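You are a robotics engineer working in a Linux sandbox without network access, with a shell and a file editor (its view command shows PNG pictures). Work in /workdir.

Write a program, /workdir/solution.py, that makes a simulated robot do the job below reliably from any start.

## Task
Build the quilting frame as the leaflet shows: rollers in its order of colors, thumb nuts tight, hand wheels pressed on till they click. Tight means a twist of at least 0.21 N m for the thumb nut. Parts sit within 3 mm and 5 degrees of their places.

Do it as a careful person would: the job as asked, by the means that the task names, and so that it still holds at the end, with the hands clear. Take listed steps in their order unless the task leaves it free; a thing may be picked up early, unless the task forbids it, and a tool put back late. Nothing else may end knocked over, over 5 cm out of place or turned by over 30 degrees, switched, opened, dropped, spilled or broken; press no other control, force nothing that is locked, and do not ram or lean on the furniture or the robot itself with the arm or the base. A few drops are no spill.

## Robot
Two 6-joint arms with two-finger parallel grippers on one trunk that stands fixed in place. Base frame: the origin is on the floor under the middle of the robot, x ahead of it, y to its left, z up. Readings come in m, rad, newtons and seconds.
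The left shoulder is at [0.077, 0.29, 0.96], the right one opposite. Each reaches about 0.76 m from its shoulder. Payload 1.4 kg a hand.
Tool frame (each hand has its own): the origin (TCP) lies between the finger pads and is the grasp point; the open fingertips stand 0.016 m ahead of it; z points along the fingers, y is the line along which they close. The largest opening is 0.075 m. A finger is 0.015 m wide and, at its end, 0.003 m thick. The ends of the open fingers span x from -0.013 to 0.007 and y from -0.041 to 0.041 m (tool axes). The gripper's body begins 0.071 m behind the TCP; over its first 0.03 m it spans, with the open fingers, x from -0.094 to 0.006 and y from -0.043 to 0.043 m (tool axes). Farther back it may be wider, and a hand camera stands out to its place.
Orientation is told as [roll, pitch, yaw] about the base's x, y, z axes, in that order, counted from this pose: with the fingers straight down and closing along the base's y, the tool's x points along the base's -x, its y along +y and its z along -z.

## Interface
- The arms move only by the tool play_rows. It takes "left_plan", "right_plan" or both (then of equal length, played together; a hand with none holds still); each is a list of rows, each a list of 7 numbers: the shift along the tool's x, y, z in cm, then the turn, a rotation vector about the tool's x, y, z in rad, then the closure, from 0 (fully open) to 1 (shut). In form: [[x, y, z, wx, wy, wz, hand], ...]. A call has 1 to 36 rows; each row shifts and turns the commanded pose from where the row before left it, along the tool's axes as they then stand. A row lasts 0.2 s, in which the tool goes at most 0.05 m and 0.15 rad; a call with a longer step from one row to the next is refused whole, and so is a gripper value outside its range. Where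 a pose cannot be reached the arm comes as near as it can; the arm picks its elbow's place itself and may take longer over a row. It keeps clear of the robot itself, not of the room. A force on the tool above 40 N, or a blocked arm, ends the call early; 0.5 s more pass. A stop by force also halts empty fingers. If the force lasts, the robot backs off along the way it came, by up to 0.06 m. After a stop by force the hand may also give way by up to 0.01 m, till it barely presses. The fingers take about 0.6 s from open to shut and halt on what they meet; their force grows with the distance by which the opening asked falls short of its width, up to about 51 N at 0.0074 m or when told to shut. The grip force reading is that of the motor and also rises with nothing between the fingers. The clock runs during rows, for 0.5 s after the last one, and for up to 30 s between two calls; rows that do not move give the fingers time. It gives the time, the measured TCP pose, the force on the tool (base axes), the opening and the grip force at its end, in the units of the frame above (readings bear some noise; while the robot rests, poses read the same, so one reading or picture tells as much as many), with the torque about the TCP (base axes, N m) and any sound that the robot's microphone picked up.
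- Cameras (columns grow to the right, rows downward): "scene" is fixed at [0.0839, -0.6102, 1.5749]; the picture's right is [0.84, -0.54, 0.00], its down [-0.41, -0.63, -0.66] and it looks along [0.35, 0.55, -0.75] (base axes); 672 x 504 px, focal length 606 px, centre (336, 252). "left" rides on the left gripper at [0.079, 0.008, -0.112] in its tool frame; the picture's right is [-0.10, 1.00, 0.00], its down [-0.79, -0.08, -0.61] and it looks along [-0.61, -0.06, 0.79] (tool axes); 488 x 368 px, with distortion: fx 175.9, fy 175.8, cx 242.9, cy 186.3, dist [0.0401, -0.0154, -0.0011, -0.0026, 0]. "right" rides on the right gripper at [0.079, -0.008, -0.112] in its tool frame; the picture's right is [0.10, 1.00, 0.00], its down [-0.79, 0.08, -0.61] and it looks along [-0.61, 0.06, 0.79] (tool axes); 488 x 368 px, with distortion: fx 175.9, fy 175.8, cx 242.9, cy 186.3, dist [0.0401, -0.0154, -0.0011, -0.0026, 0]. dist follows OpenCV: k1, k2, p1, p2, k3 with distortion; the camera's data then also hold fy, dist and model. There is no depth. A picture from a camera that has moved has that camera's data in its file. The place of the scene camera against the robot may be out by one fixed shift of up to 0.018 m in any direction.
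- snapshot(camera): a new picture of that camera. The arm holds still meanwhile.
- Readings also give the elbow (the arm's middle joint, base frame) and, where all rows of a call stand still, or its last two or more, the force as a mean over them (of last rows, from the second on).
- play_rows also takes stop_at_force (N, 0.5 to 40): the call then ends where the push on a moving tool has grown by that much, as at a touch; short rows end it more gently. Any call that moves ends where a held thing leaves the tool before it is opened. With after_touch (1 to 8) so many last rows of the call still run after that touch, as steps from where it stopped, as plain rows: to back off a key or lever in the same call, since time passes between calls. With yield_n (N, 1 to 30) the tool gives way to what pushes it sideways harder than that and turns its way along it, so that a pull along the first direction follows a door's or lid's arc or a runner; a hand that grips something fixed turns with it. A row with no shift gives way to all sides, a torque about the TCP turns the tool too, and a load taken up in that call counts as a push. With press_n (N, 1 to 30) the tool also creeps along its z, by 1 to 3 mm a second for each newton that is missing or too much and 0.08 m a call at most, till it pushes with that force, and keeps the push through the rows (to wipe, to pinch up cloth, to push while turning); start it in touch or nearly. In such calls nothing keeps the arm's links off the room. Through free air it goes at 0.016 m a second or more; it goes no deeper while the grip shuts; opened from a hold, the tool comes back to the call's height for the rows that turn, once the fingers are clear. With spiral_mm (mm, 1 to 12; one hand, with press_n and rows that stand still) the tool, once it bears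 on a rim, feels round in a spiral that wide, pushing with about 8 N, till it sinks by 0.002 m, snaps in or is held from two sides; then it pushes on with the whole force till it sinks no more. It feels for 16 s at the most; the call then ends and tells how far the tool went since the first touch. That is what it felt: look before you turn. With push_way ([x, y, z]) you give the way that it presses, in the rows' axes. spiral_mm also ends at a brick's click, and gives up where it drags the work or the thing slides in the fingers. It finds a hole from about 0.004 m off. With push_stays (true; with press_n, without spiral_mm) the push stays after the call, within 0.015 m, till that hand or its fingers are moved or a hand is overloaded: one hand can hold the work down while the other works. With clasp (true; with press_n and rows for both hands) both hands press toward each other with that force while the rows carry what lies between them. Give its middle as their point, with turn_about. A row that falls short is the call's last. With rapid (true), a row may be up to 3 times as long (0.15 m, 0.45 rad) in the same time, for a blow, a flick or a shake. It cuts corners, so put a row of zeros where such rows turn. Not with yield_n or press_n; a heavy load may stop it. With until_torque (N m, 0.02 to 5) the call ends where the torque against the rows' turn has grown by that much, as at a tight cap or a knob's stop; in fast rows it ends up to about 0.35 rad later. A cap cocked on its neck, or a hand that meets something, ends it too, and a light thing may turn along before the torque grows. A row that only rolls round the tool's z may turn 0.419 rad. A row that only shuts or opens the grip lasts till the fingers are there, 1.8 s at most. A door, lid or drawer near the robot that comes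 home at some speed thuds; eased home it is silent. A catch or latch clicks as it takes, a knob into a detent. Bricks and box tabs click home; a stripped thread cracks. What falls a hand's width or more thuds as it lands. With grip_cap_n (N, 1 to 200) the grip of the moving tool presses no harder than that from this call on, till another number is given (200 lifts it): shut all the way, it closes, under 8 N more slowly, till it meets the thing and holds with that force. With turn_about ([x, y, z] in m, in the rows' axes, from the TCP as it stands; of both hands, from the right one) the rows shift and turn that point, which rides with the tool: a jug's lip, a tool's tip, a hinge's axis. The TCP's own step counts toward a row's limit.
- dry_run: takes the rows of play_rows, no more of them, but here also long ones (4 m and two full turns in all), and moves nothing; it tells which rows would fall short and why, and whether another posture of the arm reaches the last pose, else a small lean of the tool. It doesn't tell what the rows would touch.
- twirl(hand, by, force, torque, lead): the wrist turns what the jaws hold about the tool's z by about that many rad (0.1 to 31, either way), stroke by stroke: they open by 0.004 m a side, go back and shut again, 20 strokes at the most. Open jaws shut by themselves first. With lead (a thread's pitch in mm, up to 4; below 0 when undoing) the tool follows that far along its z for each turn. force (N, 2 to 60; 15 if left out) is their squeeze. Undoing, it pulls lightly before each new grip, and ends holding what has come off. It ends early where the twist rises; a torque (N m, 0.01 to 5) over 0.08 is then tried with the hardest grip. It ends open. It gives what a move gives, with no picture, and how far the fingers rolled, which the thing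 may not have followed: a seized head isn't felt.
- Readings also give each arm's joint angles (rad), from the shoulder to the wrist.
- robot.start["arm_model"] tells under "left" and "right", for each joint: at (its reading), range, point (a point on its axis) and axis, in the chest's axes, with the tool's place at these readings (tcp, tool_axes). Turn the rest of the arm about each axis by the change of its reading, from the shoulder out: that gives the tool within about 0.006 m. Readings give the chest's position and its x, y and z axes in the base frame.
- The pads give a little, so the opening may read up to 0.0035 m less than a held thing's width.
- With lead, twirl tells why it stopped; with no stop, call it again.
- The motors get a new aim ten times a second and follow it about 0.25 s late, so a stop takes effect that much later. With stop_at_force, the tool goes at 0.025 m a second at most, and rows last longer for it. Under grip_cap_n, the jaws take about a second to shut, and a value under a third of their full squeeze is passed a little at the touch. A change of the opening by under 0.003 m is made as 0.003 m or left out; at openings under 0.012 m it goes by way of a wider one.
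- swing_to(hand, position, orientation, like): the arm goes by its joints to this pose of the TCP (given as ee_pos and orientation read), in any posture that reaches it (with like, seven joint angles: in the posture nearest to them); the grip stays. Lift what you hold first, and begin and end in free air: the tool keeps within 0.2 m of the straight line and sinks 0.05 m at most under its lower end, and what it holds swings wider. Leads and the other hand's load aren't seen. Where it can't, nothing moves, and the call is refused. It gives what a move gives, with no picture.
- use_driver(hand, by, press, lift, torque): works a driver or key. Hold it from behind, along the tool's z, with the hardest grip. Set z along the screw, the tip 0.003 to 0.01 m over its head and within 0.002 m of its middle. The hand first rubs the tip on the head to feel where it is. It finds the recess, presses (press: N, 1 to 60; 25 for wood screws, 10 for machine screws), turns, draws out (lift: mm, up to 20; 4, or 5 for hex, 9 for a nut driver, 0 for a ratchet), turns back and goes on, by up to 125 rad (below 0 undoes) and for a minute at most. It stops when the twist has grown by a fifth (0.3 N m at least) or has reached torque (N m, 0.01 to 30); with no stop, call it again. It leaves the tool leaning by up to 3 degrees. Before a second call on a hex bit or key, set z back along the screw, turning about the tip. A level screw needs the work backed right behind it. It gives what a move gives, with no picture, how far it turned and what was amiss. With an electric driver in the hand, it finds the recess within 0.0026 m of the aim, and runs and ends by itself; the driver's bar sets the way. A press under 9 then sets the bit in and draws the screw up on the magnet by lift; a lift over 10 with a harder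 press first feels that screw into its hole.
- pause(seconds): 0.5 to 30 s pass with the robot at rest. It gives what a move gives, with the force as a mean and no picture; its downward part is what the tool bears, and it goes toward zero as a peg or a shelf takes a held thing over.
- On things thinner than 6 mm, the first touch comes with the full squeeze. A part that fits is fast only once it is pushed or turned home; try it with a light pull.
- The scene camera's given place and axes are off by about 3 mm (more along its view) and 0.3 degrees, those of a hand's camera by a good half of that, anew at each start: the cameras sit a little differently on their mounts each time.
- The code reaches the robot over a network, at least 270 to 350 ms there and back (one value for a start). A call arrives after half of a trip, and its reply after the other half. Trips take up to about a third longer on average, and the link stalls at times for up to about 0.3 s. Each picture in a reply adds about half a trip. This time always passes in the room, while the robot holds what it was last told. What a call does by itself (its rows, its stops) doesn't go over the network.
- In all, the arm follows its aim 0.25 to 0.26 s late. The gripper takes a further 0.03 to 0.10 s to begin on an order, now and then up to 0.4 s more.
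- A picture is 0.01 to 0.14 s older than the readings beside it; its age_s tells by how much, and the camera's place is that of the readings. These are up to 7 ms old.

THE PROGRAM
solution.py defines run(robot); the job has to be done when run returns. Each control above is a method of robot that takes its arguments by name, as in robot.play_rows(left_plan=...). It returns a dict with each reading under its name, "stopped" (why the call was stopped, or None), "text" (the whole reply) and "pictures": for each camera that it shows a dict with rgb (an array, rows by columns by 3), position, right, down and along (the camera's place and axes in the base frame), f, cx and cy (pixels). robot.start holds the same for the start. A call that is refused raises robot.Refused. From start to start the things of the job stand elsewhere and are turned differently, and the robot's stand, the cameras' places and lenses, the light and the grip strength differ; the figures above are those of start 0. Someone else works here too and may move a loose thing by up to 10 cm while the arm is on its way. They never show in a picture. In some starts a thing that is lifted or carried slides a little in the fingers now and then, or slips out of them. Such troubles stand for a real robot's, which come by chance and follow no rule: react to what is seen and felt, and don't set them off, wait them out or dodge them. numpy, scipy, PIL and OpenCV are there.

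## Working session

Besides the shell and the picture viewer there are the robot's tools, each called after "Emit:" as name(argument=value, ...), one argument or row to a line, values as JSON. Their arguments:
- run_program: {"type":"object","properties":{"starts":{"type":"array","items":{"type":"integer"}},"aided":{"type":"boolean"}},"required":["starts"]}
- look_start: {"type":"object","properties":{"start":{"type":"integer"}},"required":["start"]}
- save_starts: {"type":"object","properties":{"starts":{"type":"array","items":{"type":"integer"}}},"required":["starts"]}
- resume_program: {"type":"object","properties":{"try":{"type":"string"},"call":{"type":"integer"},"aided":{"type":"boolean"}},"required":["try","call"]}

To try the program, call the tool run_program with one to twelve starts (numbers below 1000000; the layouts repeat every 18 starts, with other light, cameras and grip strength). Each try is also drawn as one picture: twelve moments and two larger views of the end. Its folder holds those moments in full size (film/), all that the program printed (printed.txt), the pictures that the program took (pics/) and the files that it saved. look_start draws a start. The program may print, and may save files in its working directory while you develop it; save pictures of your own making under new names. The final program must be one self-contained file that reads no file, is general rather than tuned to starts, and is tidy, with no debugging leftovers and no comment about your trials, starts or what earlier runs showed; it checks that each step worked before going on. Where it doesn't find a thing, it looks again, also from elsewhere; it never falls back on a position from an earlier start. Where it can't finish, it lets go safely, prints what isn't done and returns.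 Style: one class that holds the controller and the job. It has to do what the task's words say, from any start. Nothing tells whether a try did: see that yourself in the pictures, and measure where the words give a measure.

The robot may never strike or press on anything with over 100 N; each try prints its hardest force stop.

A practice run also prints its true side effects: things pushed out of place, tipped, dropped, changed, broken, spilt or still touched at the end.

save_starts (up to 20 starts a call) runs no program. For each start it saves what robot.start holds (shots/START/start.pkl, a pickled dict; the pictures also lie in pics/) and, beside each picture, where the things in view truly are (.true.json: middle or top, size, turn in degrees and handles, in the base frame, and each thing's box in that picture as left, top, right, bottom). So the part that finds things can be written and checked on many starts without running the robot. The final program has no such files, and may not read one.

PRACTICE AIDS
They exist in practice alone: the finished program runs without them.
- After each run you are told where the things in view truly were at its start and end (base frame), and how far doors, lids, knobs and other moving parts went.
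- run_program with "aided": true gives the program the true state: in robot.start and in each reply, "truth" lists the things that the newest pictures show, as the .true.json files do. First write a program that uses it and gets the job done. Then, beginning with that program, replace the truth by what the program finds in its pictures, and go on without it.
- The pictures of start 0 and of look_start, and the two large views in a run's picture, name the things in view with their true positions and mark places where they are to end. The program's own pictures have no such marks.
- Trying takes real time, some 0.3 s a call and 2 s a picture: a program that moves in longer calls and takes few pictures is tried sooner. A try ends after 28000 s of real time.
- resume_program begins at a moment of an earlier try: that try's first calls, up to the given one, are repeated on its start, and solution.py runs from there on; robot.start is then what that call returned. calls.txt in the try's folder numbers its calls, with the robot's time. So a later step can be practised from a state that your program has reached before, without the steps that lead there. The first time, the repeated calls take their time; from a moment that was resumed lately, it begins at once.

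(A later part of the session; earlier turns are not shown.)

```bash
cd /workdir; cat src/j_fit.py
```

```text
    # ------------------------------------------------------------ fitting parts

    def fetch(self, fitting):
        """Takes the handiest part for the fitting, by way of the table if no grasp serves both there and here."""
        for _ in range(6):
            base, things = self.pose(self.base), self.loose(fitting.kind)
            things = [thing for thing in things if thing.parent is self.base] or things
            goal, rise = base @ fitting.goal, base[:3, :3] @ fitting.rise
            if not things:
                raise Trouble(f"no {fitting.kind} is to be found")
            plans = [self.plan_carry(t.kind, self.pose(t), goal, rise, self.obstacles([t]), self.arms.values())
                     for t in things]
            plan, thing = max(zip(plans, things), key=lambda pair: pair[0].merit)
            if plan.merit < 0.3:
                stop = max((self.plan_stopover(t, goal, rise) for t in things), key=lambda stop: stop.merit)
                if stop.merit > (plan.merit + 0.1 if plan.merit > 0.15 else 0.1):
                    self.take(stop.thing, stop.plan)
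                    self.set_down(stop.plan.arm, stop.drop @ stop.plan.goal, stop.rest @ stop.plan.goal)
                    continue
            if plan.merit > 0.15:
                self.take(thing, plan)
                return plan
            if not any(self.drag(t) for t in things):
                break
        raise Trouble(f"the {fitting.kind} lies where no hand can take it")

    def seat_near(self, thing, within):
        """The open fitting, if any, whose part would sit within this distance of the thing, and that part's pose."""
        reach = 0.8 * SIZES[thing.kind] * (thing.kind not in ROUND)
        probes = [(-reach, 0, 0), (reach, 0, 0), (0, 0, 0.015 * (thing.kind not in COLORS))]
        actual = apply(inv(self.pose(self.base)) @ self.pose(thing), probes)
        for fitting in itertools.chain(*self.stages):
            for rest in fitting.rest @ TWINS[fitting.kind]:
                if fitting.kind == thing.kind and not fitting.thing and norm(apply(rest, probes) - actual).max() < within:
                    return fitting, rest
        return None

    def out_of_seat(self, thing, fitting, pose):
        """How far the farther end of a part stands back from this pose on its way in."""
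        ends = np.outer((-1, 1), (SIZES[thing.kind] * 0.8 * (SIZES[thing.kind] > 0.05), 0, 0))
        actual = inv(self.pose(self.base)) @ self.pose(thing)
        return np.max((apply(actual, ends) - apply(pose, ends)) @ fitting.way)

    def check_frame(self, view):
        """Makes sure that the picture shows the frame where it is believed to be."""
        for sigma in (spread(8, 3), None):
            parts = [part for part in self.frame_parts() if not part.lost]
            if sum((part.match - 0.3) * part.shown for part in parts) > -6:
                return
            if sigma is not None:
                self.loosen(self.base, sigma * RESTING)
                self.study(view)
        self.base.lost = True
        raise Trouble("the frame is no longer in its place")

    def feel_in(self, arm, way):
        """Lets the held part feel its way onto a stud or a journal whose tip it bears on."""
        push = self.reading(arm)[:3, :3].T @ -way
        self.note(self.robot.play_rows(**{arm.name + "_plan": [[0] * 6 + [1]] * 3}, press_n=4, spiral_mm=6,
                                       push_way=push.tolist()))
        arm.command, arm.trips, arm.bias = self.reading(arm), 0, np.zeros(6)
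        self.look_at_held(arm)

    def insert(self, arm, fitting, twin):
        """Leads the held part along its steps; where it catches, feels for the way in or aims a little differently."""
        thing, miss = arm.held, np.eye(4)

        def target(pose):
            return self.tool_for(arm, self.pose(self.base) @ miss @ pose @ twin)

        self.travel(arm, target(fitting.approach[0]))
        for _ in range(4):
            self.check_frame(self.look_at_held(arm, 1.5, far=True))
            way = self.pose(self.base)[:3, :3] @ fitting.way
            arm.way_out = way * (fitting.entry + 0.035)
            for pose in fitting.approach[1:]:
                self.step(arm, target(pose))
            self.look_at_held(arm, 0.3)
            for i, pose in enumerate(fitting.steps):
                self.step(arm, target(pose))
                if i in (4, len(fitting.steps) - 1):
                    self.look_at_held(arm, 0.5)
                if self.out_of_seat(thing, fitting, pose @ twin) > 0.0055:
                    break
            else:
                return
            print(f"The {thing.kind} catches on its way in.")
            if thing.kind in ROUND:
                self.feel_in(arm, way)
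                if self.out_of_seat(thing, fitting, fitting.steps[-1] @ twin) < 0.0055:
                    return
            self.glide(arm, target(fitting.approach[0]), pace=0.008)
            miss = shift(*np.cross(fitting.way, self.rng.normal(0, 1.2 * MM, 3)))
        raise Trouble(f"the {thing.kind} does not go in")

    def put(self, fitting):
        """Fetches a part, puts it in its place and checks that it sits there."""
        plan = self.fetch(fitting)
        arm, thing = plan.arm, plan.arm.held
        if fitting.kind == "wheel":
            self.press_wheel(arm, fitting, plan.goal)
        else:
            self.insert(arm, fitting, plan.goal)
        self.release(arm, self.base, self.pose(self.base) @ fitting.rest @ plan.goal)
        self.confirm(arm, thing, fitting, fitting.rest @ plan.goal)

    def confirm(self, arm, thing, fitting, rest):
        """Makes sure that the part sits in its place, by a second look from elsewhere if the first leaves doubt."""
        for attempt in range(3):
            self.attach(thing, self.base, spread(1.5, 1.5), self.pose(self.base) @ rest)
            self.study(self.snap(arm) if arm and not attempt else self.view_of(self.pose(thing)[:3, 3], distance=0.22))
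            out = self.out_of_seat(thing, fitting, rest)
            self.seated = out, thing.match, thing.shown  # DEV
            if thing.match > 0.22 and out < 0.003:
                self.attach(thing, self.base, spread(0.6, 0.3) * RESTING, self.pose(self.base) @ rest)
                thing.seat, thing.left, fitting.thing = fitting.seat, THREAD, thing
                return
        thing.lost = thing.match <= 0.22
        raise Trouble(f"the {thing.kind} does not sit in its place")

    # ------------------------------------------------------------ thumb nuts

    def plan_strokes(self, seat, bodies=None):
        """The arm and grasp that turn a nut best, and the angles at which a stroke begins and ends."""
        plans = []
        for arm in self.arms.values():
            merits = self.rate(arm, "nut", seat, LOW_HOVER * UP, TURNING_GAP, bodies)
            for merit, grasp in zip(merits, GRASPS["nut"]):
                length, first = longest_run(merit > 0.55)
                plans.append(Bag(arm=arm, grasp=grasp, merit=min(length / 18, 1) * (1 - 2 * grasp.cost),
                                 begin=(first + length - 1) * 10 * DEG, end=first * 10 * DEG))
        return max(plans, key=lambda plan: plan.merit)

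    def swing(self, nut, plan, first, last, drag=(0, 0, 0), **options):
        """Turns the hand about the nut from one angle to another, and meanwhile shifts it by the drag."""
        count = int(abs(last - first) / 0.13) + 1
        axis = self.pose(self.base) @ shift(*nut.T[:3, 3])
        tools = between(axis, shift(*drag) @ axis, count) @ turn(Z, np.linspace(first, last, count + 1)[1:]) @ plan.grasp.pose
        self.play([(plan.arm, self.angles_for(plan.arm, tools) + plan.arm.bias)], still=1, **options)

    def stroke(self, nut, plan, drag):
        """Grips the nut, turns it as far as the hand or the nut will go and lets go; gives the angle and if it stalled."""
        arm = plan.arm
        self.set_jaws([(arm, 0)])
        if not self.grips(arm):
            raise Trouble("the fingers miss a nut")
        held = inv(self.pose(arm.tool)) @ self.pose(nut)
        ahead = nut.left - (plan.begin - plan.end) / (2 * np.pi) * PITCH
        self.swing(nut, plan, plan.begin, plan.end, drag - MM * UP, pace=0.04 if ahead > 0.4 * PITCH else 0.01,
                   until_torque=1.7 * TIGHT)
        stalled = "torque" in self.halt
        moved = gap(self.pose(arm.tool) @ held, self.pose(nut))  # DEV
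        turned = (0.5 - heading(inv(self.pose(nut)) @ self.pose(arm.tool) @ held)) % (2 * np.pi) - 0.5
        nut.left -= turned / (2 * np.pi) * PITCH
        nut.T[2, 3] = nut.seat[2, 3] + max(nut.left, 0)
        self.loosen(self.base, spread(2, 0.7) * RESTING)
        self.say("  stroke turned %.2f left %.2f" % (turned, nut.left * 1e3), stalled, self.reply[arm.name + "_wrist_torque"], "drag", drag * 1e3, "moved", moved[:3] * 1e3)  # DEV
        self.set_jaws([(arm, jaws_for(plan.grasp, TURNING_GAP))])
        return turned, stalled

    def tighten(self, nut):
        """Runs the nut down its thread till it twice withstands well over the twist that is asked.

        The loose frame creeps under the strokes, so each is aimed afresh and draws it back toward where it stood.
        """
        plan = self.plan_strokes(self.pose(self.base) @ nut.seat, self.obstacles([nut]))
        if plan.begin - plan.end < 35 * DEG:
            raise Trouble("no hand has room to turn a nut")
        plan.start = turn(Z, plan.begin - heading(nut.T))
        arm, stalls, nut.left = plan.arm, 0, max(nut.left, 0)
        self.park(self.other(arm))
        self.reach_for(nut, plan, LOW_HOVER)
        anchor, pull = self.pose(nut)[:3, 3], np.zeros(3)
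        while nut.left > -THREAD:
            crept = (self.pose(nut)[:3, 3] - anchor) * (1, 1, 0)
            pull = np.clip(pull - 0.25 * crept, -0.003, 0.003)
            turned, stalled = self.stroke(nut, plan, np.clip(pull - 0.5 * crept, -0.005, 0.005))
            stalls = stalls + 1 if stalled and turned < 0.7 else int(stalled)
            if stalls == 2:
                break
            self.swing(nut, plan, plan.begin - turned, plan.begin)
            self.check_frame(self.look(arm))
            self.step(arm, self.pose(nut) @ plan.start @ plan.grasp.pose)
        self.withdraw([arm])
        self.check_frame(self.look(arm))
        if stalls < 2 or nut.left > 2 * PITCH:
            raise Trouble("a nut does not go down its thread")

    # ------------------------------------------------------------ hand wheels

    def back_frame(self, arm, x):
        """Sets the shut fingers against the left side of the frame, across from a wheel; gives where they touch."""
        face = shift(x, STUD_Y + 0.01, CHEEK_TOP + RAIL_HEIGHT / 2) @ turn(X, -90 * DEG)
        poses = (face @ TWINS["wheel"] @ BACKING.pose[:, None]).reshape(-1, 4, 4)
        base = self.pose(self.base)
        merit = self.judge(arm, base @ shift(0, 0.008, 0) @ poses, base[:3, :3] @ RIGHT * -0.03, 0, self.obstacles())
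        if merit.max() < 0.15:
            return None
        pose = poses[merit.argmax()]
        self.travel(arm, base @ shift(0, 0.03, 0) @ pose, 0)
        arm.way_out = base[:3, :3] @ RIGHT * -0.03
        for out in (0.012, 0.003):
            self.check_frame(self.look(arm))
            self.step(arm, self.pose(self.base) @ shift(0, out, 0) @ pose)
        return pose

    def press_wheel(self, arm, fitting, twin):
        """Presses the held wheel on, harder and harder, while the other hand pushes back as hard."""
        helper, wheel = self.other(arm), arm.held
        self.travel(arm, self.tool_for(arm, self.pose(self.base) @ fitting.approach[0] @ twin))
        backing = self.back_frame(helper, fitting.seat[0, 3])
        self.insert(arm, fitting, twin)
        self.heard = ""
        for force in (8, 15, 21, 27, 32, 36, 40, 43, 46, 49, 52):
            base = self.pose(self.base)
            push = -force * base[:3, :3] @ fitting.way
            goal = self.tool_for(arm, base @ fitting.seat @ twin)
            courses = [(arm, [self.angles_for(arm, goal) + self.strain(arm, self.pose(wheel)[:3, 3], push)])]
            if backing is not None:
                tip = apply(self.pose(helper.tool), (0, 0, FINGERTIP))
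                courses.append((helper, [self.angles_for(helper, base @ backing) + self.strain(helper, tip, -push)]))
            going = self.play(courses, pace=0.003, still=2)
            self.say("press", force, "out %.1f" % (1e3 * self.out_of_seat(wheel, fitting, fitting.seat @ twin)), self.reply["right_ft_force"], self.reply["left_ft_force"], (gap(self.pose(arm.tool), goal) * U).round(1), backing is not None and (gap(self.pose(helper.tool), base @ backing) * U).round(1))  # DEV
            clicked = "snap" in self.heard or "click" in self.heard
            if clicked or not going or norm(gap(self.pose(arm.tool), goal)[:3]) > 0.02:
                break
        self.relax([arm, helper])
        self.loosen(self.base, spread(2, 0.7) * RESTING)
        self.withdraw([helper])
        self.look_at_held(arm)
        if not clicked:
            raise Trouble("the wheel does not click")

    # ------------------------------------------------------------ the whole job

    def lose(self, arm):
        """Takes note that what the hand held has fallen."""
        self.attach(arm.held, None, SLACK)
        arm.held.lost, arm.held = True, None

    def free_hands(self):
        """Gets both hands out of the work and empty; what they still hold goes back on the table."""
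        for arm in self.arms.values():
            if arm.held and not self.grips(arm):
                self.lose(arm)
            if not arm.held and arm.closure == 1:
                self.relax([arm])
                self.set_jaws([(arm, arm.opening + 2 * RELEASE_GAP)])
            self.withdraw([arm])
        for arm in self.arms.values():
            if arm.held:
                self.park(self.other(arm))
                self.put_aside(arm)

    def put_aside(self, arm):
        """Lays what the hand holds on the table nearby, upright if the grasp allows."""
        thing = arm.held
        drops, rests, tolls = self.free_places(thing, DROPS.get(thing.kind, []))
        tolls = tolls + 0.3 * norm((rests - self.pose(thing))[:, :3, 3]) + 0.4 * (rests[:, 2, 2] < 0.9)
        drops, rests = ((poses[:, None] @ TWINS[thing.kind]).reshape(-1, 4, 4) for poses in (drops, rests))
        tools, tolls = self.tool_for(arm, drops), np.repeat(tolls, len(TWINS[thing.kind]))
        likely = np.argsort(tolls - self.judge(arm, tools, HOVER * UP))[:600]
        merit = self.judge(arm, tools[likely], HOVER * UP, jaws_for(arm.grasp, RELEASE_GAP), self.obstacles())
        best = likely[np.argmax(merit - tolls[likely] - (merit < 0.15))]
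        if merit.max() < 0.1 or tolls[best] > 5:
            raise Trouble(f"there is no place to put the {thing.kind} down")
        self.set_down(arm, drops[best], rests[best])

    def find_fallen(self, thing, views):
        """Looks for a part in any way that it may lie on the table or the frame, or on its way into a seat."""
        kind, base = thing.kind, self.pose(self.base)
        rests = [(rest, None) for rest in RESTS[kind]]
        hints = [base @ pose for fitting in itertools.chain(*self.stages) if fitting.kind == kind and not fitting.thing
                 for pose in (fitting.rest, *fitting.steps[4::2])]
        if kind != "base" and not self.base.lost:
            rests += [(shift(0, 0, height) @ rest, (base, (0.125, 0.135)))
                      for height in (BOARD_TOP, CHEEK_TOP, RAIL_TOP) for rest in LIES[kind]]
        self.find([thing], views, rests, hints, RESTING if kind == "base" else 1)

    def find_again(self, thing):
        """Looks for a lost thing, first round the place where it was last and then all over the table."""
        views, last = [], self.pose(thing)[:3, 3]
        for wide in (last[2] < TABLE - 0.01, True, True):
            if wide:
                fresh = self.sweep(self.rng.uniform(-0.5, 0.5, 6))
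            else:
                fresh = [self.view_of(np.r_[last[:2], TABLE], yaw) for yaw in (-0.5, 0.5)]
                for arm in self.arms.values():
                    self.park(arm)
                fresh.append(self.snap())
            views += [self.study(view) for view in fresh]
            for search in (self.find_fallen, self.find_fallen, lambda *_: self.search_for(thing.kind, views)):
                search(thing, views)
                if not thing.lost:
                    views.append(self.study(self.view_of(self.pose(thing)[:3, 3], distance=0.22)))
                    thing.lost = thing.shown > 5 and thing.match < 0.4
                    if not thing.lost:
                        return

    def take_stock(self, thing):
        """Notes if a part that was found again lies on the frame, or has even dropped into its seat."""
        local = inv(self.pose(self.base)) @ self.pose(thing)
        if np.abs(local[:2, 3]).max() < 0.14 and local[2, 3] > BOARD_TOP / 2:
            self.attach(thing, self.base, spread(1, 1))
        seat = self.seat_near(thing, 0.003)
        if seat and thing.kind != "wheel":
            self.confirm(None, thing, *seat)

    def recover(self):
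        self.free_hands()
        for thing in self.things:
            if thing.lost and thing.kind in PARTS:
                self.find_again(thing)
                if not thing.lost and thing is not self.base:
                    self.take_stock(thing)

    def persist(self, action, *arguments, tries=7):
        """Does a step; after a mishap it puts things in order and tries again."""
        for attempt in range(tries):
            try:
                if attempt:
                    self.recover()
                return action(*arguments)
            except Trouble as trouble:
                print(f"Mishap: {trouble}.")
                if attempt == tries - 1:
                    raise

    def arrange(self, stage):
        """Slides the frame to where the stage is easy; the last stage is done at its first place if may be."""
        for thing in self.loose(stage[-1].kind):
            if self.handiness(thing, self.pose(thing)) < 0.3:
                self.drag(thing)
        self.slide_frame(self.best_stand(stage, self.home if stage is self.stages[-1] else self.pose(self.base)))

    def install(self, fitting):
        if fitting.thing is None:
            self.put(fitting)
        if fitting.kind == "nut":
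            self.tighten(fitting.thing)
        fitting.done = True

    def clear_hands(self):
        self.free_hands()
        for arm in self.arms.values():
            self.park(arm)

    def assemble(self):
        if not self.stages:
            self.survey()
        for stage in self.stages:
            if stage is not self.stages[0] and not any(fitting.done for fitting in stage):
                self.persist(self.arrange, stage)
            for fitting in stage:
                if not fitting.done:
                    self.persist(self.install, fitting)

    def build(self):
        """Does the job, leaves the hands clear whatever comes of it, and tells what is not done."""
        for part in (self.assemble, self.clear_hands):
            try:
                if part == self.assemble or self.table:
                    part()
            except (Trouble, self.robot.Refused) as trouble:
                print(f"Giving up: {trouble}.")
        missing = [fitting.kind for stage in self.stages for fitting in stage if not fitting.done]
        if self.stages and not missing:
            print("The quilting frame is built.")
        else:
            print(f"Not done: {', '.join(missing) or 'all of the frame'}.")
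```

```bash
cd /workdir; cat src/c_vision.py; cat dev/harness.py
```

```text
# ---------------------------------------------------------------- pictures

def tone(rgb):
    """Log brightness and two log color ratios; differences of it do not depend on exposure or cast."""
    r, g, b = np.moveaxis(np.log(np.asarray(rgb, np.float32) + 6), -1, 0)
    return np.stack([(r + g + b) * 0.133, (r - g) * 1.2, (r + g) / 2 - b], -1)


TONES, SCATTER = np.array([paint or np.full((2, 3), np.nan) for paint in PAINTS.values()], np.float32).swapaxes(0, 1)


def make_view(picture):
    axes = Rotation.from_matrix(np.c_[picture["right"], picture["down"], picture["along"]]).as_matrix()
    rgb = np.asarray(picture["rgb"], np.float32)
    return Bag(T=frame(axes, picture["position"]), rgb=rgb, tone=tone(cv2.GaussianBlur(rgb, (0, 0), 0.7)),
               focal=np.array([picture["f"], picture.get("fy", picture["f"])]), size=np.array(rgb.shape[1::-1]),
               middle=np.array([picture["cx"], picture["cy"]]) - 0.5, dist=picture.get("dist", np.zeros(5)))


def distort(view, m):
    x, y = m[..., 0], m[..., 1]
    k1, k2, p1, p2, k3 = view.dist
    r = x * x + y * y
    gain = 1 + r * (k1 + r * (k2 + r * k3))
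    return np.stack([x * gain + 2 * p1 * x * y + p2 * (r + 2 * x * x),
                     y * gain + 2 * p2 * x * y + p1 * (r + 2 * y * y)], -1)


def project(view, P):
    """The pixels of points; far outside the picture for points that the lens does not take in."""
    Q = apply(inv(view.T), P)
    m = Q[..., :2] / np.maximum(Q[..., 2:], 1e-6)
    outside = norm(m)[..., None] > 1.85
    return np.where(outside, -1e3, distort(view, np.where(outside, 0, m)) * view.focal + view.middle)


def rays(view, pixels):
    seen = (pixels - view.middle) / view.focal
    m = seen
    for _ in range(4):
        m = m + seen - distort(view, m)
    return unit(np.concatenate([m, np.ones_like(m[..., :1])], -1)) @ view.T[:3, :3].T


def in_picture(view, pixels, border=4):
    return np.all((pixels > border) & (pixels < view.size - 1 - border), -1)


def cast(eye, ways, bodies):
    """For each ray the depth, body, paint and normal of the first solid it meets; bodies are (pose, solids)."""
    depth, normal = np.full(len(ways), 9.0), np.zeros((len(ways), 3))
    body, paint = np.full(len(ways), -1), np.full(len(ways), PAINT["unknown"])
    for i, (T, solids) in enumerate(bodies):
        origin, local = (eye - T[:3, 3]) @ T[:3, :3], ways @ T[:3, :3]
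        for solid in solids:
            centre = solid.centre - origin
            along = local @ centre
            near = np.flatnonzero((centre @ centre - along ** 2 < solid.radius ** 2) & (along - solid.radius < depth))
            if not len(near):
                continue
            slope = local[near] @ solid.planes[:, :3].T + 1e-12
            cross = -(solid.planes[:, :3] @ origin + solid.planes[:, 3]) / slope
            entries = np.where(slope < 0, cross, -9)
            face, entry = entries.argmax(1), entries.max(1)
            hit = (entry < np.where(slope > 0, cross, 9).min(1)) & (entry > 0) & (entry < depth[near])
            near = near[hit]
            depth[near], body[near], paint[near] = entry[hit], i, solid.paint
            normal[near] = solid.planes[face[hit], :3] @ T[:3, :3].T
    return depth, body, paint, normal


def outline(solid, eye):
    """Samples of a solid's edges and of its silhouette as seen from the eye."""
    if solid.lathe is None:
        return solid.lines
    T, profile = solid.lathe
    z, r, _, dz, dr, _, length = np.tile(profile, (2, 1)).T
    e = apply(inv(T), eye)
    cosine = (r - dr / dz * (z - e[2])) / max(np.hypot(e[0], e[1]), 1e-9)
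    a = np.arctan2(e[1], e[0]) + np.repeat([1, -1], len(profile)) * np.arccos(np.clip(cosine, -1, 1))
    place = np.c_[r * np.cos(a), r * np.sin(a), z]
    way = unit(np.cross(np.c_[np.cos(a), np.sin(a), -dr / dz], place - e))
    return np.vstack([solid.lines, np.c_[apply(T, place), way @ T[:3, :3].T, length][np.abs(cosine) < 1]])


def sample_outline(view, T, solids, most):
    """A body's outline, thinned out evenly in the picture: point, normal in the picture and weight."""
    lines = np.vstack([outline(solid, apply(inv(T), view.T[:3, 3])) for solid in solids])
    P = apply(T, lines[:, :3])
    pixels = project(view, P)
    way = (project(view, P + 1e-4 * lines[:, 3:6] @ T[:3, :3].T) - pixels) / 1e-4
    length = np.minimum(norm(way) * lines[:, 6], 6) * in_picture(view, pixels)
    pitch = max(2, length.sum() / most)
    keep = np.diff(np.floor(np.r_[0, length.cumsum()] / pitch)) > 0
    return np.c_[lines[:, :3], P, unit(way)[:, ::-1] * (1, -1), np.full(len(P), min(pitch / 3, 1.5))][keep]


def visible_edges(view, bodies, count, most=500):
    """The edge samples that the picture should show of the first bodies, with the change of tone across each."""
    samples = [sample_outline(view, T, solids, most) for T, solids in bodies[:count]]
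    owner = np.repeat(np.arange(count), [len(rows) for rows in samples])
    local, P, across, weight = np.split(np.vstack(samples), [3, 6, 8], axis=1)
    probes = project(view, P) + np.array([-2.2, -0.5, 0.5, 2.2])[:, None, None] * across
    depth, body, paint, normal = (a.reshape(4, len(P), *a.shape[1:])
                                  for a in cast(view.T[:3, 3], rays(view, probes).reshape(-1, 3), bodies))

    def alike(a, b):
        smooth = (np.sum(normal[a] * normal[b], 1) > 0.5) | np.isin(paint[a], (PAINT["steel"], PAINT["unknown"]))
        return (paint[a] == paint[b]) & smooth

    far = norm(P - view.T[:3, 3])
    play = MM + 3 * far / view.focal[0]
    own = ((body[1:3] == owner) & (np.abs(depth[1:3] - far) < play)).any(0) & (depth[1:3].min(0) > far - play)
    change = TONES[paint[2]] - TONES[paint[1]]
    change[:, 0] += 0.22 * (normal[2, :, 2].clip(0) - normal[1, :, 2].clip(0))
    weight = weight[:, 0] * np.where(alike(0, 1) & alike(2, 3), 1, 0.3) * np.where(paint[1] == paint[2], 0.4, 1)
    edges = Bag(owner=owner, local=local, across=across, change=np.nan_to_num(change), weight=weight)
    return subset(edges, own & ~alike(1, 2) & ~(paint == PAINT["robot"]).any(0))


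def subset(edges, keep):
    return Bag(**{key: value[keep] for key, value in vars(edges).items()})


def profiles(image, edges, offsets):
    """The picture along each edge's normal."""
    grid = (edges.pixels[:, None] + offsets[:, None] * edges.across[:, None]).astype(np.float32)
    side = (edges.across[:, None, ::-1] * (0.7, -0.7)).astype(np.float32)
    return sum(cv2.remap(image, grid + k * side, None, cv2.INTER_CUBIC, borderMode=cv2.BORDER_REPLICATE)
               for k in (-1, 1)) / 2


def likeness(view, edges, offsets):
    """From 0 to 1: how well the picture shows each edge's change of tone at these evenly spaced offsets."""
    n = int(round(1 / (offsets[1] - offsets[0])))
    wide = profiles(view.tone, edges, offsets[0] - 1 + np.arange(len(offsets) + 2 * n) / n)
    step = wide[:, 2 * n:] - wide[:, :-2 * n]
    size, expected = norm(step), norm(edges.change)[:, None]
    along = np.einsum("ijk,ik->ij", step, unit(edges.change)).clip(0)
    strength = np.where(expected > 0.08, along ** 3 / (size ** 2 + 1e-9), 0.7 * size)
    return strength ** 2 / (strength ** 2 + (0.3 * expected).clip(0.07, 0.25) ** 2)


def locate(view, edges, reach):
    """The offset in pixels of the nearest fitting edge from each sample, and how much to trust it."""
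    offsets = np.arange(-reach - 0.5, reach + 0.51, 0.25)
    wide = profiles(view.rgb, edges, offsets[0] - 0.75 + np.arange(len(offsets) + 6) / 4)
    slope, like = norm(wide[:, 6:] - wide[:, :-6]), likeness(view, edges, offsets)
    peak = (slope[:, 1:-1] >= slope[:, :-2]) & (slope[:, 1:-1] > slope[:, 2:])
    merit = peak * (like * np.sqrt(slope) * np.exp(-(offsets / reach) ** 2))[:, 1:-1]
    i, j = np.arange(len(slope)), merit.argmax(1) + 1
    a, b, c = slope[i, j - 1], slope[i, j], slope[i, j + 1]
    offset = offsets[j] + 0.25 * np.clip(0.5 * (a - c) / np.minimum(a - 2 * b + c, -1e-6), -1, 1)
    return offset, (merit.max(1) > 0) * like[i, j] * b * b / (b * b + 100)


def place_edges(view, edges, poses):
    """Sets the samples' pixels for these poses of their bodies, and how a twist of its body moves each."""
    P = apply(poses[edges.owner], edges.local[:, None])[:, 0]
    edges.pixels = project(view, P)
    moved = project(view, P + 1e-5 * np.eye(3)[:, None]) - edges.pixels
    push = np.sum(moved * edges.across, -1).T.clip(-0.2, 0.2) / 1e-5
    edges.lever = np.c_[push, np.cross(P, push)]


def search(view, edges, effect, rng, rounds=7, count=500):
    """The mix of modes, in standard deviations, that best lays the edges on the picture (cross-entropy search)."""
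    reach = min(60, np.ceil(3 * np.sqrt(np.mean(np.sum(effect ** 2, 1))) + 2))
    offsets = np.arange(-reach, reach + 0.1, 0.5)
    like = likeness(view, edges, offsets).astype(np.float32)
    like[:, [0, -1]] = 0
    modes = effect.shape[1]
    mean, best, width = np.zeros(modes), np.zeros(modes), np.eye(modes)
    starts = np.arange(len(effect)) * len(offsets)
    for _ in range(rounds):
        blur = max(0.6, 0.6 * np.sqrt(np.average(np.sum((effect @ width) ** 2, 1), weights=edges.weight)))
        soft = cv2.GaussianBlur(like, (2 * int(3 * blur) + 1, 1), blur).ravel()
        tries = np.vstack([best, mean + rng.standard_normal((count, modes)) @ width.T])
        cells = (2 * (tries @ effect.T + reach) + 0.5).clip(0, len(offsets) - 1).astype(int)
        merit = soft[starts + cells] @ edges.weight
        top = tries[np.argsort(0.003 * merit.max() * np.sum(tries ** 2, 1) - merit)[:count // 14]]
        best, mean = top[0], top.mean(0)
        width = np.linalg.cholesky(1.2 * np.atleast_2d(np.cov(top.T)) + 0.03 * width @ width.T)
    return mean


def plane_pixels(view, T, xs, ys):
    """The pixels of a grid in the xy plane of T."""
    grid = np.stack([*np.meshgrid(xs, ys, indexing="ij"), np.zeros((len(xs), len(ys)))], -1)
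    return project(view, apply(T, grid)).astype(np.float32)


def paint_shares(view):
    """For each paint, how much each pixel looks like it; the bluest wide patch before the robot is the table."""
    pixels = plane_pixels(view, shift(0, 0, TABLE), np.arange(0.1, 0.9, 0.008), np.arange(-0.8, 0.8, 0.008))
    columns, rows = pixels[in_picture(view, pixels)].astype(int).T
    tones = view.tone[rows, columns][view.cover[rows, columns] <= TABLE + MM]
    warmth, levels = tones[:, 1] + tones[:, 2], np.arange(-0.45, 0.25, 0.01)
    counts = (np.abs(warmth - levels[:, None]) < 0.03).sum(1)
    if counts.max() < 20:
        return np.zeros((len(PAINTS),) + view.cover.shape, np.uint8)
    level = levels[np.argmax(counts > 0.3 * counts.max())] + 0.03
    relative = view.tone - np.median(tones[np.abs(warmth - level) < 0.06], 0)
    fits = np.nan_to_num([(1 + np.sum(((relative - mean) / sigma) ** 2, -1) / 6) ** -4
                          for mean, sigma in zip(TONES, SCATTER)])
    fits[[PAINT["zinc"], PAINT["white"]]] = fits[PAINT["zinc"]] + fits[PAINT["white"]]
    return np.uint8(255 * fits / (fits.sum(0) - fits[PAINT["zinc"]] + 0.02))


def plan_view(views, paint, planes, xs, ys):
    """A map of how much the paint shows in all of the planes at once, and how well each cell is seen."""
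    total, weights = np.zeros((2, len(xs), len(ys)), np.float32)
    for view in views:
        share, weight = 1, 1 / norm(view.T[:3, 3] - apply(planes[0], (xs.mean(), ys.mean(), 0))) * view.focal[0] / 500
        for T in planes:
            pixels = plane_pixels(view, T, xs, ys)
            cover = cv2.remap(view.cover, pixels, None, cv2.INTER_NEAREST, borderValue=9)
            weight = weight * (cover <= T[2, 3] + MM / 4 + T[2, 0] * xs[:, None] + T[2, 1] * ys)
            share = np.minimum(share, cv2.remap(view.shares[paint], pixels, None, cv2.INTER_LINEAR) / np.float32(255))
        total, weights = total + weight * share, weights + weight
    return (total / (weights + 1e-6)).astype(np.float32), weights


def stencil(corners, cell):
    """A kernel that gives the mean inside the corners' outline less the mean of a band around it."""
    half = int(np.abs(corners[:, :2]).max() / cell) + 6
    inside = np.zeros((2 * half + 1,) * 2, np.uint8)
    polygon = cv2.convexHull(np.rint((corners[:, 1::-1] / cell + half) * 16).astype(np.int32))
    cv2.fillConvexPoly(inside, polygon, 1, shift=4)
    band = cv2.dilate(inside, cv2.getStructuringElement(cv2.MORPH_ELLIPSE, (9, 9))) - inside
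    return (inside / inside.sum() - 0.7 * band / band.sum()).astype(np.float32)



# ================= dev harness
import pickle, time, json, os, sys
np.set_printoptions(precision=3, suppress=True, linewidth=200, legacy="1.25")
U = np.array([1e3]*3+[180/np.pi]*3)
LOG = open('log.txt', 'w')
def log(*a): print(*a, file=LOG, flush=True)
KIND = {'frame base':'base','side cheek':'cheek','cap rail':'rail','washer':'washer','hand wheel':'wheel','thumb nut':'nut'}
def true_pose(t):
    k = KIND.get(t['name'], t['name'].split()[0]); c = t['centre']
    T = shift(c[0], c[1], t['foot_top_z'][0]) @ turn(Z, (t['yaw']+90)*DEG)
    if k in COLORS: T = shift(*c) @ turn(Z, (t['yaw']+90)*DEG) @ shift(.0065, 0, 0)
    return k, T
class Proxy:
    def __init__(s, r, n=0): s.r = r; s.n = n; s.start = r.start; s.Refused = r.Refused; s.truth = r.start.get('truth'); s.rec = []
    def __getattr__(s, name):
        f = getattr(s.r, name)
        def call(**kw):
            s.n += 1; r = f(**kw)
            if r.get('truth'): s.truth = r['truth']
            s.rec.append((s.n, name, kw, {k: v for k, v in r.items() if k != 'pictures'}))
            extra = {k: v for k, v in r.items() if 'sound' in k or 'heard' in k}
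            if r.get('stopped') or extra: log('   !!', s.n, name, r.get('stopped'), extra)
            return r
        return call
class Dev(Builder):
    save_views = True
    def __getstate__(s): return {k: v for k, v in vars(s).items() if k not in ('robot', 'fetch', 'loose')}
    def say(s, *a): log(f'[{s.robot.n} t={s.reply.get("t",0):.0f} w={time.time()-T0:.0f}]', *a)
    def checkpoint(s, name):
        s.say('CHECKPOINT', name); st = s.__getstate__(); st.pop('views', 0); st['reply'] = {k: v for k, v in s.reply.items() if k != 'pictures'}
        pickle.dump((s.robot.n, st), open(f'ck_{name}.pkl', 'wb'))
    def note(s, r):
        super().note(r)
        if s.robot.rec: s.robot.rec[-1][3]['plant'] = {n: (posture(a.foot, a.command), a.angles, levers(a.foot, a.angles, s.reading(a)[:3,3], np.array(r[n+'_ft_force']), np.array(r[n+'_wrist_torque']))) for n, a in s.arms.items()}
    def find_again(s, t):
        s.checkpoint('lost%d' % s.robot.n); super().find_again(t); s.say('FIND', t.kind, 'lost' if t.lost else (t.T[:3,3], t.T[2,:3]), ['%.2f/%.2f' % (o.match, o.merit) for o in s.offers[:4]]); s.compare(t)
    def slide_frame(s, T):
        s.say('SLIDE', (T[:2,3], round(heading(T)/DEG)), sorted([round(m, 2) for m, _ in getattr(s, 'options', [])])[-1:]); super().slide_frame(T); s.compare(s.base)
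    def set_down(s, arm, T, R): s.say('SETDOWN', T[:3,3], T[2,:3], R[2,:3]); super().set_down(arm, T, R)
    def drag(s, t):
        s.say('DRAG', t.kind, s.pose(t)[:3,3]); s.checkpoint('drag%d' % s.robot.n); s.compare(t); r = super().drag(t); s.say('DRAGGED', r, s.pose(t)[:3,3]); s.compare(t); return r
    def plan_strokes(s, seat, bodies=None):
        p = super().plan_strokes(seat, bodies)
        if sys._getframe(1).f_code.co_name != 'tighten': return p
        s.say('STROKES', p.arm.name, 'span %.0f tilt %.0f' % ((p.begin-p.end)/DEG, np.arccos(-p.grasp.pose[2,2])/DEG)); return p
    def stroke(s, nut, plan, drag):
        s.compare(s.base); return super().stroke(nut, plan, drag)
    def feel_in(s, arm, way):
        super().feel_in(arm, way); s.say('FEEL', (inv(s.pose(s.base)) @ s.pose(arm.held))[:3,3]*1e3, [v for k, v in s.reply.items() if 'first touch' in k])
    def install(s, f):
        super().install(f); s.checkpoint('k%d' % sum(g.done for st in s.stages for g in st))
    def survey(s):
        super().survey(); s.say('lost', [t.kind for t in s.things if t.lost]); s.checkpoint('survey')
    def put(s, f):
        s.say('PUT', f.kind, f.seat[:3,3]); super().put(f); s.say('SEATED', f.kind, 'out %.1f match %.2f shown %.0f' % (s.seated[0]*1e3, *s.seated[1:])); s.compare(f.thing)
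    def snap(s, arm=None):
        v = super().snap(arm); v.n = s.robot.n; v.truth = s.robot.truth; return v
    def absorb(s, view, *a):
        A = s.pose(view.camera); held = [(a.held, a.held.T) for a in s.arms.values() if a.held]
        super().absorb(view, *a)
        s.say('look', view.n, view.arm.name if view.arm else 'scene', 'jump', gap(view.T, A)*U, ' '.join('%s%.0f/%.0f' % (t.kind[:2], t.match*10, t.shown) for t in s.things if not t.lost and t.shown > 3),
              *['held moved %s' % (gap(t.T, T)*U) for t, T in held])
        if s.save_views:
            k = 2; im = cv2.resize(view.rgb[..., ::-1].astype(np.uint8), None, fx=k, fy=k, interpolation=cv2.INTER_CUBIC)
            for e, r in view.edges:
                for p, x in zip((e.pixels+.5)*k-.5, np.abs(r)):
                    if abs(p).max() < 5000: cv2.circle(im, tuple(np.rint(p*8).astype(int)), 6, (0,255,0) if x < .5 else (0,255,255) if x < 1 else (0,0,255), -1, cv2.LINE_AA, 3)
            cv2.imwrite(f'o{view.n:04d}.jpg', im[::-1, ::-1] if view.arm else im, [1, 88])
    def steer(s, arm, T, **o):
        r = super().steer(arm, T, **o)
        s.say('  steer', arm.name[0], 'err', (gap(s.pose(arm.tool), T)*U).round(1), 'F', s.reply[arm.name+'_ft_force'], 'z %.1f' % ((s.pose(arm.tool)[2,3]-TABLE)*1e3))
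        return r
    def take(s, thing, plan):
        s.say('TAKE', thing.kind, s.pose(thing)[:3,3], plan.arm.name, 'merit %.2f' % plan.merit, plan.grasp.pose[:3,3]*1e3, 'w %.0f tilt %.0f' % (plan.grasp.width*1e3, np.arccos(-(s.pose(thing) @ plan.start @ plan.grasp.pose)[2,2])/DEG))
        super().take(thing, plan); s.compare(thing)
    def release(s, arm, *a):
        t = arm.held; s.compare(t); super().release(arm, *a)
    def set_jaws(s, openings, **o):
        super().set_jaws(openings, **o)
        s.say('  jaws', [(a.name[0], round(w, 4), a.opening, s.reply[a.name+'_gripper_force']) for a, w in openings])
    def compare(s, thing):
        c = [true_pose(t) + (t,) for t in s.robot.truth or []]; c = [x for x in c if x[0] == thing.kind]
        if c:
            P = s.pose(thing); _, T, t = min(c, key=lambda x: norm(x[1][:3,3]-P[:3,3]))
            s.say('  truth', thing.kind, 'belief-true', ((P[:3,3]-T[:3,3])*1e3).round(1), 'yaw %.1f' % (heading(P)/DEG), *[v for k, v in t.items() if k not in ('box','size','name')])
T0 = time.time()
_print = print
def print(*a, **k):
    if 'file' in k: return _print(*a, **k)
    log('PRINT', *a); _print(*a)
def upgrade(b):
    if len(b.stages) != 6: b.stages = make_stages([f.kind for f in b.stages[1]])
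    for st, new in zip(b.stages, make_stages([f.kind for f in b.stages[1]])):
        for f, g in zip(st, new): vars(f).update({k: v for k, v in vars(g).items() if k not in ('thing', 'done')})
    for a in b.arms.values(): vars(a).setdefault('grasp', None)
    for t in b.things: vars(t).setdefault('origin', t.T)
    vars(b).setdefault('halt', '')
def begin(robot, ck=None):
    if ck:
        n, st = pickle.load(open(ck, 'rb')); b = Dev.__new__(Dev); vars(b).update(st); b.robot = Proxy(robot, n)
        for a in b.arms.values(): vars(a).setdefault('trips', 5); vars(a).setdefault('way_out', None); vars(b).setdefault('heard', '')
        vars(b.table).setdefault('backdrop', [box((b.table.near, b.table.near + 0.5), both(1), (-0.03, 0), 'table'), b.table.fence[-1]]); upgrade(b)
        return b
    return Dev(Proxy(robot))
def run(robot):
    import traceback
    def miss(f):
        st = pickle.load(open(f, 'rb'))[1]; s = robot.start
        if 'left_ee_pos' in s: return sum(norm(np.subtract(s[n + '_ee_pos'], st['reply'][n + '_ee_pos'])) for n in ARMS)
        return min([norm((links(a.foot, a.angles)[-1] @ a.mount)[:3, 3] - s['pictures'][n]['position']) for n, a in st['arms'].items() if n in s['pictures']] + [0.002])
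    ck = min(CK, key=miss) if CK else None; log('CK', ck)
    b = begin(robot, ck)
    try: script(b)
    except Exception: log(traceback.format_exc()); print(traceback.format_exc()[-500:])
    finally: pickle.dump(b.robot.rec, open('rec.pkl', 'wb'))
```

```bash
cd /workdir; cp -r src src_ctx11; cat dev/ed.py; cat dev/rp.py; cat dev/off.py; cat dev/dry.py; cat dev/dall.sh; cat dev/layouts.txt; cat dev/q18.py
```

```text
def sub(f,*pairs):
    f='/workdir/'+f;s=open(f).read()
    for a,b in pairs:
        assert s.count(a)>=1,(f,a); s=s.replace(a,b)
    open(f,'w').write(s)
def cut(f,a,b,new):
    f='/workdir/'+f;s=open(f).read();i=s.index(a);j=s.index(b,i) if b else len(s)
    open(f,'w').write(s[:i]+new+s[j:])
exec(open('/workdir/dev/off.py').read())
def pictures(run):
    rec=pickle.load(open(f'/workdir/runs/{run}/rec.pkl','rb'))
    files=[f for f in sorted(glob.glob(f'/workdir/runs/{run}/pics/*.png'),key=lambda f:int(os.path.basename(f).split('_')[0])) if not os.path.basename(f).startswith('000_')]
    snaps=[r for r in rec if r[1]=='snapshot']; assert len(snaps)<=len(files),(len(snaps),len(files))
    files=files[len(files)-len(snaps):]
    return rec,{r[0]:f for r,f in zip(snaps,files)}
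def picture(f):
    p=json.load(open(f[:-4]+'.json')); p['rgb']=cv2.imread(f)[...,::-1]; return p
class Done(Exception): pass
class Replay:
    """Gives the recorded replies; an extra snapshot that the record lacks raises Skip."""
    def __init__(s,run,n,last=10**9): s.all,s.pics=pictures(run); s.by={r[0]:r for r in s.all}; s.n=n; s.truth=None; s.rec=[]; s.last=last; s.Refused=Done
    def next(s,name):
        s.n+=1
        if s.n>s.last or s.n not in s.by: raise Done()
        n,nm,kw,r=s.by[s.n]; assert nm==name,(s.n,nm,name)
        if r.get('truth'): s.truth=r['truth']
        return kw,dict(r)
    def snapshot(s,camera):
        kw,r=s.next('snapshot'); assert kw['camera']==camera; r['pictures']={camera:picture(s.pics[s.n])}; return r
    def play_rows(s,**k): return s.next('play_rows')[1]
import os,sys,glob
os.chdir('/workdir/v')
src=''.join(open(f).read() for f in sorted(glob.glob('/workdir/src/[a-y]_*.py')))+open('/workdir/dev/harness.py').read()
exec(compile(src,'all','exec'))
os.chdir('/workdir')
def load(ck):
    n,st=pickle.load(open(ck,'rb'));b=Dev.__new__(Dev);vars(b).update(st);b.robot=Bag(n=n,truth=None);upgrade(b);return b
exec(open('/workdir/dev/off.py').read())
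# the whole job on an ideal robot without pictures: checks the planning only
class Ideal:
    Refused=RuntimeError
    def __init__(s,b): s.b=b; s.n=0; s.rec=[]; s.truth=None; s.t=0; s.cmd={n:a.command.copy() for n,a in b.arms.items()}; s.open={n:a.opening for n,a in b.arms.items()}; s.worst=[]
    def play_rows(s,**kw):
        b=s.b; s.n+=1; r={'stopped':None}; rows=0
        for n,a in b.arms.items():
            for i,row in enumerate(kw.get(n+'_plan',[])):
                rows=max(rows,i+1)
                T=s.cmd[n]@frame(Rotation.from_rotvec(row[3:6]).as_matrix(),np.array(row[:3])/100); q=posture(a.foot,T)
                if (q>JOINT_HIGH+.02).any() or (q<JOINT_LOW-.02).any(): r[n+' hand out of reach']='x'; b.out.append('OOR%s'%q.round(2)); break
                s.cmd[n]=T; w=STROKE*(1-row[6])
                s.open[n]=w if row[6]<1 or not (a.way_out is not None and b.gripping(a) or a.held) else a.grasp.width-.001
            T=s.cmd[n]@inv(DOWN); r[n+'_ee_pos']=T[:3,3]; r[n+'_orientation']=Rotation.from_matrix(T[:3,:3]).as_euler('xyz'); r[n+'_opening']=s.open[n]
            r[n+'_ft_force']=r[n+'_wrist_torque']=np.zeros(3); r[n+'_gripper_force']=0
        s.t+=.2*rows+.9; r['t']=s.t
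        if b.pressing: r['heard']='snap'
        return r
class Dry(Dev):
    pressing=False; backing=None
    def gripping(s,a): return a is not s.backing
    def say(s,*a): pass
    def checkpoint(s,n): pass
    def compare(s,t): pass
    def snap(s,arm=None): s.robot.t+=.6; return Bag(arm=arm)
    def study(s,view,least=0):
        for t in s.things: t.match,t.shown=1,50
        return view
    def look_at_held(s,arm,slide=1,far=False): return s.study(s.snap(arm))
    def back_frame(s,arm,x):
        s.backing=arm; p=super().back_frame(arm,x); s.out.append('back-' if p is None else 'back+'); return p
    def press_wheel(s,*a):
        s.pressing=True
        try: super().press_wheel(*a)
        finally: s.pressing=False; s.backing=None
    def strain(s,*a): return np.zeros(6)
    def stroke(s,nut,plan,drag):
        s.swing(nut,plan,plan.begin,plan.end); s.k=getattr(s,'k',0)+1; nut.left=0
        if s.k%2==0: s.out.append('%s%.0f/%.0f'%(plan.arm.name[0],(plan.begin-plan.end)/DEG,np.arccos(-plan.grasp.pose[2,2])/DEG))
        s.swing(nut,plan,plan.end,plan.begin); return 0,True
    def take(s,thing,plan):
        s.out.append('%s:%s%.2f/%.0f%s'%(thing.kind[:2],plan.arm.name[0],plan.merit,np.arccos(-(s.pose(thing)@plan.start@plan.grasp.pose)[2,2])/DEG,'' if plan.grasp.width<.032 else 'w%.0f'%(plan.grasp.width*1e3))); Builder.take(s,thing,plan)
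    def drag(s,t):
        h=s.handiness(t,s.pose(t)); p=s.plan_drag(t); s.out.append('DRAG(%s %s h%.2f m%.2f %s)'%(t.kind,s.pose(t)[:2,3],h,p.merit,p.merit>-1 and (p.arm.name,p.move,round(np.arccos(-(s.pose(t)@p.tool)[2,2])/DEG)))); s.backing=getattr(p,'arm',None); r=Builder.drag(s,t); s.backing=None; return r
    def set_down(s,arm,T,R): s.out.append('S(%.2f,%.2f)'%tuple(T[:2,3])); Builder.set_down(s,arm,T,R)
    def slide_frame(s,T):
        Builder.slide_frame(s,T); P=inv(s.table.T)@s.pose(s.base); s.out.append('\n   SL(%.2f,%.2f,%.0f m%.2f)%s'%(*P[:2,3],heading(P)/DEG,s.options[0][0],'' if norm(gap(T,s.pose(s.base))[:3])<.016 else 'NOT'))
def print(*a,**k):
    if 'file' not in k: B.out.append('['+' '.join(map(str,a))+']')
    if sum('Mishap' in o for o in B.out)>2 and 'Mishap' in a[0]: raise RuntimeError('enough')
def dry(ck):
    global B
    B=b=load(ck); b.__class__=Dry; b.out=[]; b.halt=''; b.robot=Ideal(b)
    for n,a in b.arms.items(): a.command=b.robot.cmd[n]=links(a.foot,a.angles)[-1]
    return b
if __name__=='__main__':
    for ck in sys.argv[1:]:
        t0=time.time(); b=dry(ck); b.build(); _print(ck,'calls',b.robot.n,'t %.0f cpu %.0f\n  '%(b.robot.t,time.time()-t0),*b.out,flush=True)
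#!/bin/bash
# dall.sh ck... : dry runs on two cores
export OMP_NUM_THREADS=1 OPENBLAS_NUM_THREADS=1; cd /workdir
printf '%s\n' "$@" | xargs -P2 -I{} sh -c 'python3 dev/dry.py runs/{}/ck_survey.pkl > v/dry_{}.txt 2>&1'
for r in "$@"; do cut -c1-420 v/dry_$r.txt; done
028_start54 028_start55 028_start56 028_start57 028_start58 028_start59 028_start60 027_start43 028_start62 027_start45 028_start64 028_start66 024_start13 024_start14 027_start51 027_start52 027_start53
import pickle,re,sys,numpy as np,glob
np.set_printoptions(precision=1,suppress=True,legacy='1.25',linewidth=200)
kind,name,tip=sys.argv[1],{'washer':'washer','nut':'thumb nut'}[sys.argv[1]],.845
rows=[]
for run in sorted(glob.glob('runs/'+sys.argv[2]+'*')):
    L=open(f'{run}/log.txt').read().split('\n'); rec={r[0]:r[3] for r in pickle.load(open(f'{run}/rec.pkl','rb'))}
    for i,l in enumerate(L):
        if 'PUT '+kind in l:
            j=next((j for j in range(i+1,len(L)) if 'SEATED' in L[j] or 'PUT' in L[j] or 'Mishap' in L[j]),None)
            if j is None or 'SEATED' not in L[j]: continue
            seg=L[i:j]; N=lambda s:int(re.match(r'\[(\d+)',s).group(1)); take=[s for s in seg if 'TAKE' in s][-1]
            k=max(k for k,s in enumerate(seg) if 'HELD' in s and not any('catches' in x for x in seg[:k]))
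            st=[s for s in seg[k:] if 'steer' in s]; E=[np.array(s.split('[')[2].split(']')[0].split(),float) for s in st]
            def pos(n):
                c=[t for t in rec[n].get('truth') or [] if t['name']==name and t['centre'][2]>.82]
                return c
            held=lambda n:max(pos(n),key=lambda t:t['centre'][2]) if pos(n) else None
            tr=[held(N(s)) for s in st[:8]]
            if any(t is None for t in tr[:6]): print(run[-2:],'no truth'); continue
            fin=min(pos(N(L[j])),key=lambda t:np.linalg.norm(np.subtract(t['centre'],tr[3]['centre'])[:2]),default=None)
            if fin is None: print(run[-2:],'no final'); continue
            d=[1e3*np.subtract(t['centre'],fin['centre'])[:2] for t in tr]
            air=[k for k in range(len(tr)) if tr[k]['foot_top_z'][0]>.8452][:5]
            bias=np.mean([E[k][:2]-d[k] for k in air],0); caught=any('catches' in s for s in seg)
            stud=l.split('[')[-1].split()[:2]; print(run[-2:],stud,take.split(']')[2].split()[0],take.split()[-1],'bel-true',bias,'last air',d[air[-1]],'z',tr[air[-1]]['foot_top_z'][0],'errs',*[E[k][:3] for k in range(2,min(6,len(E)))],'C' if caught else '')
            if abs(bias).max()<5: rows.append(bias)
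print(np.mean(rows,0),np.std(rows,0))
```

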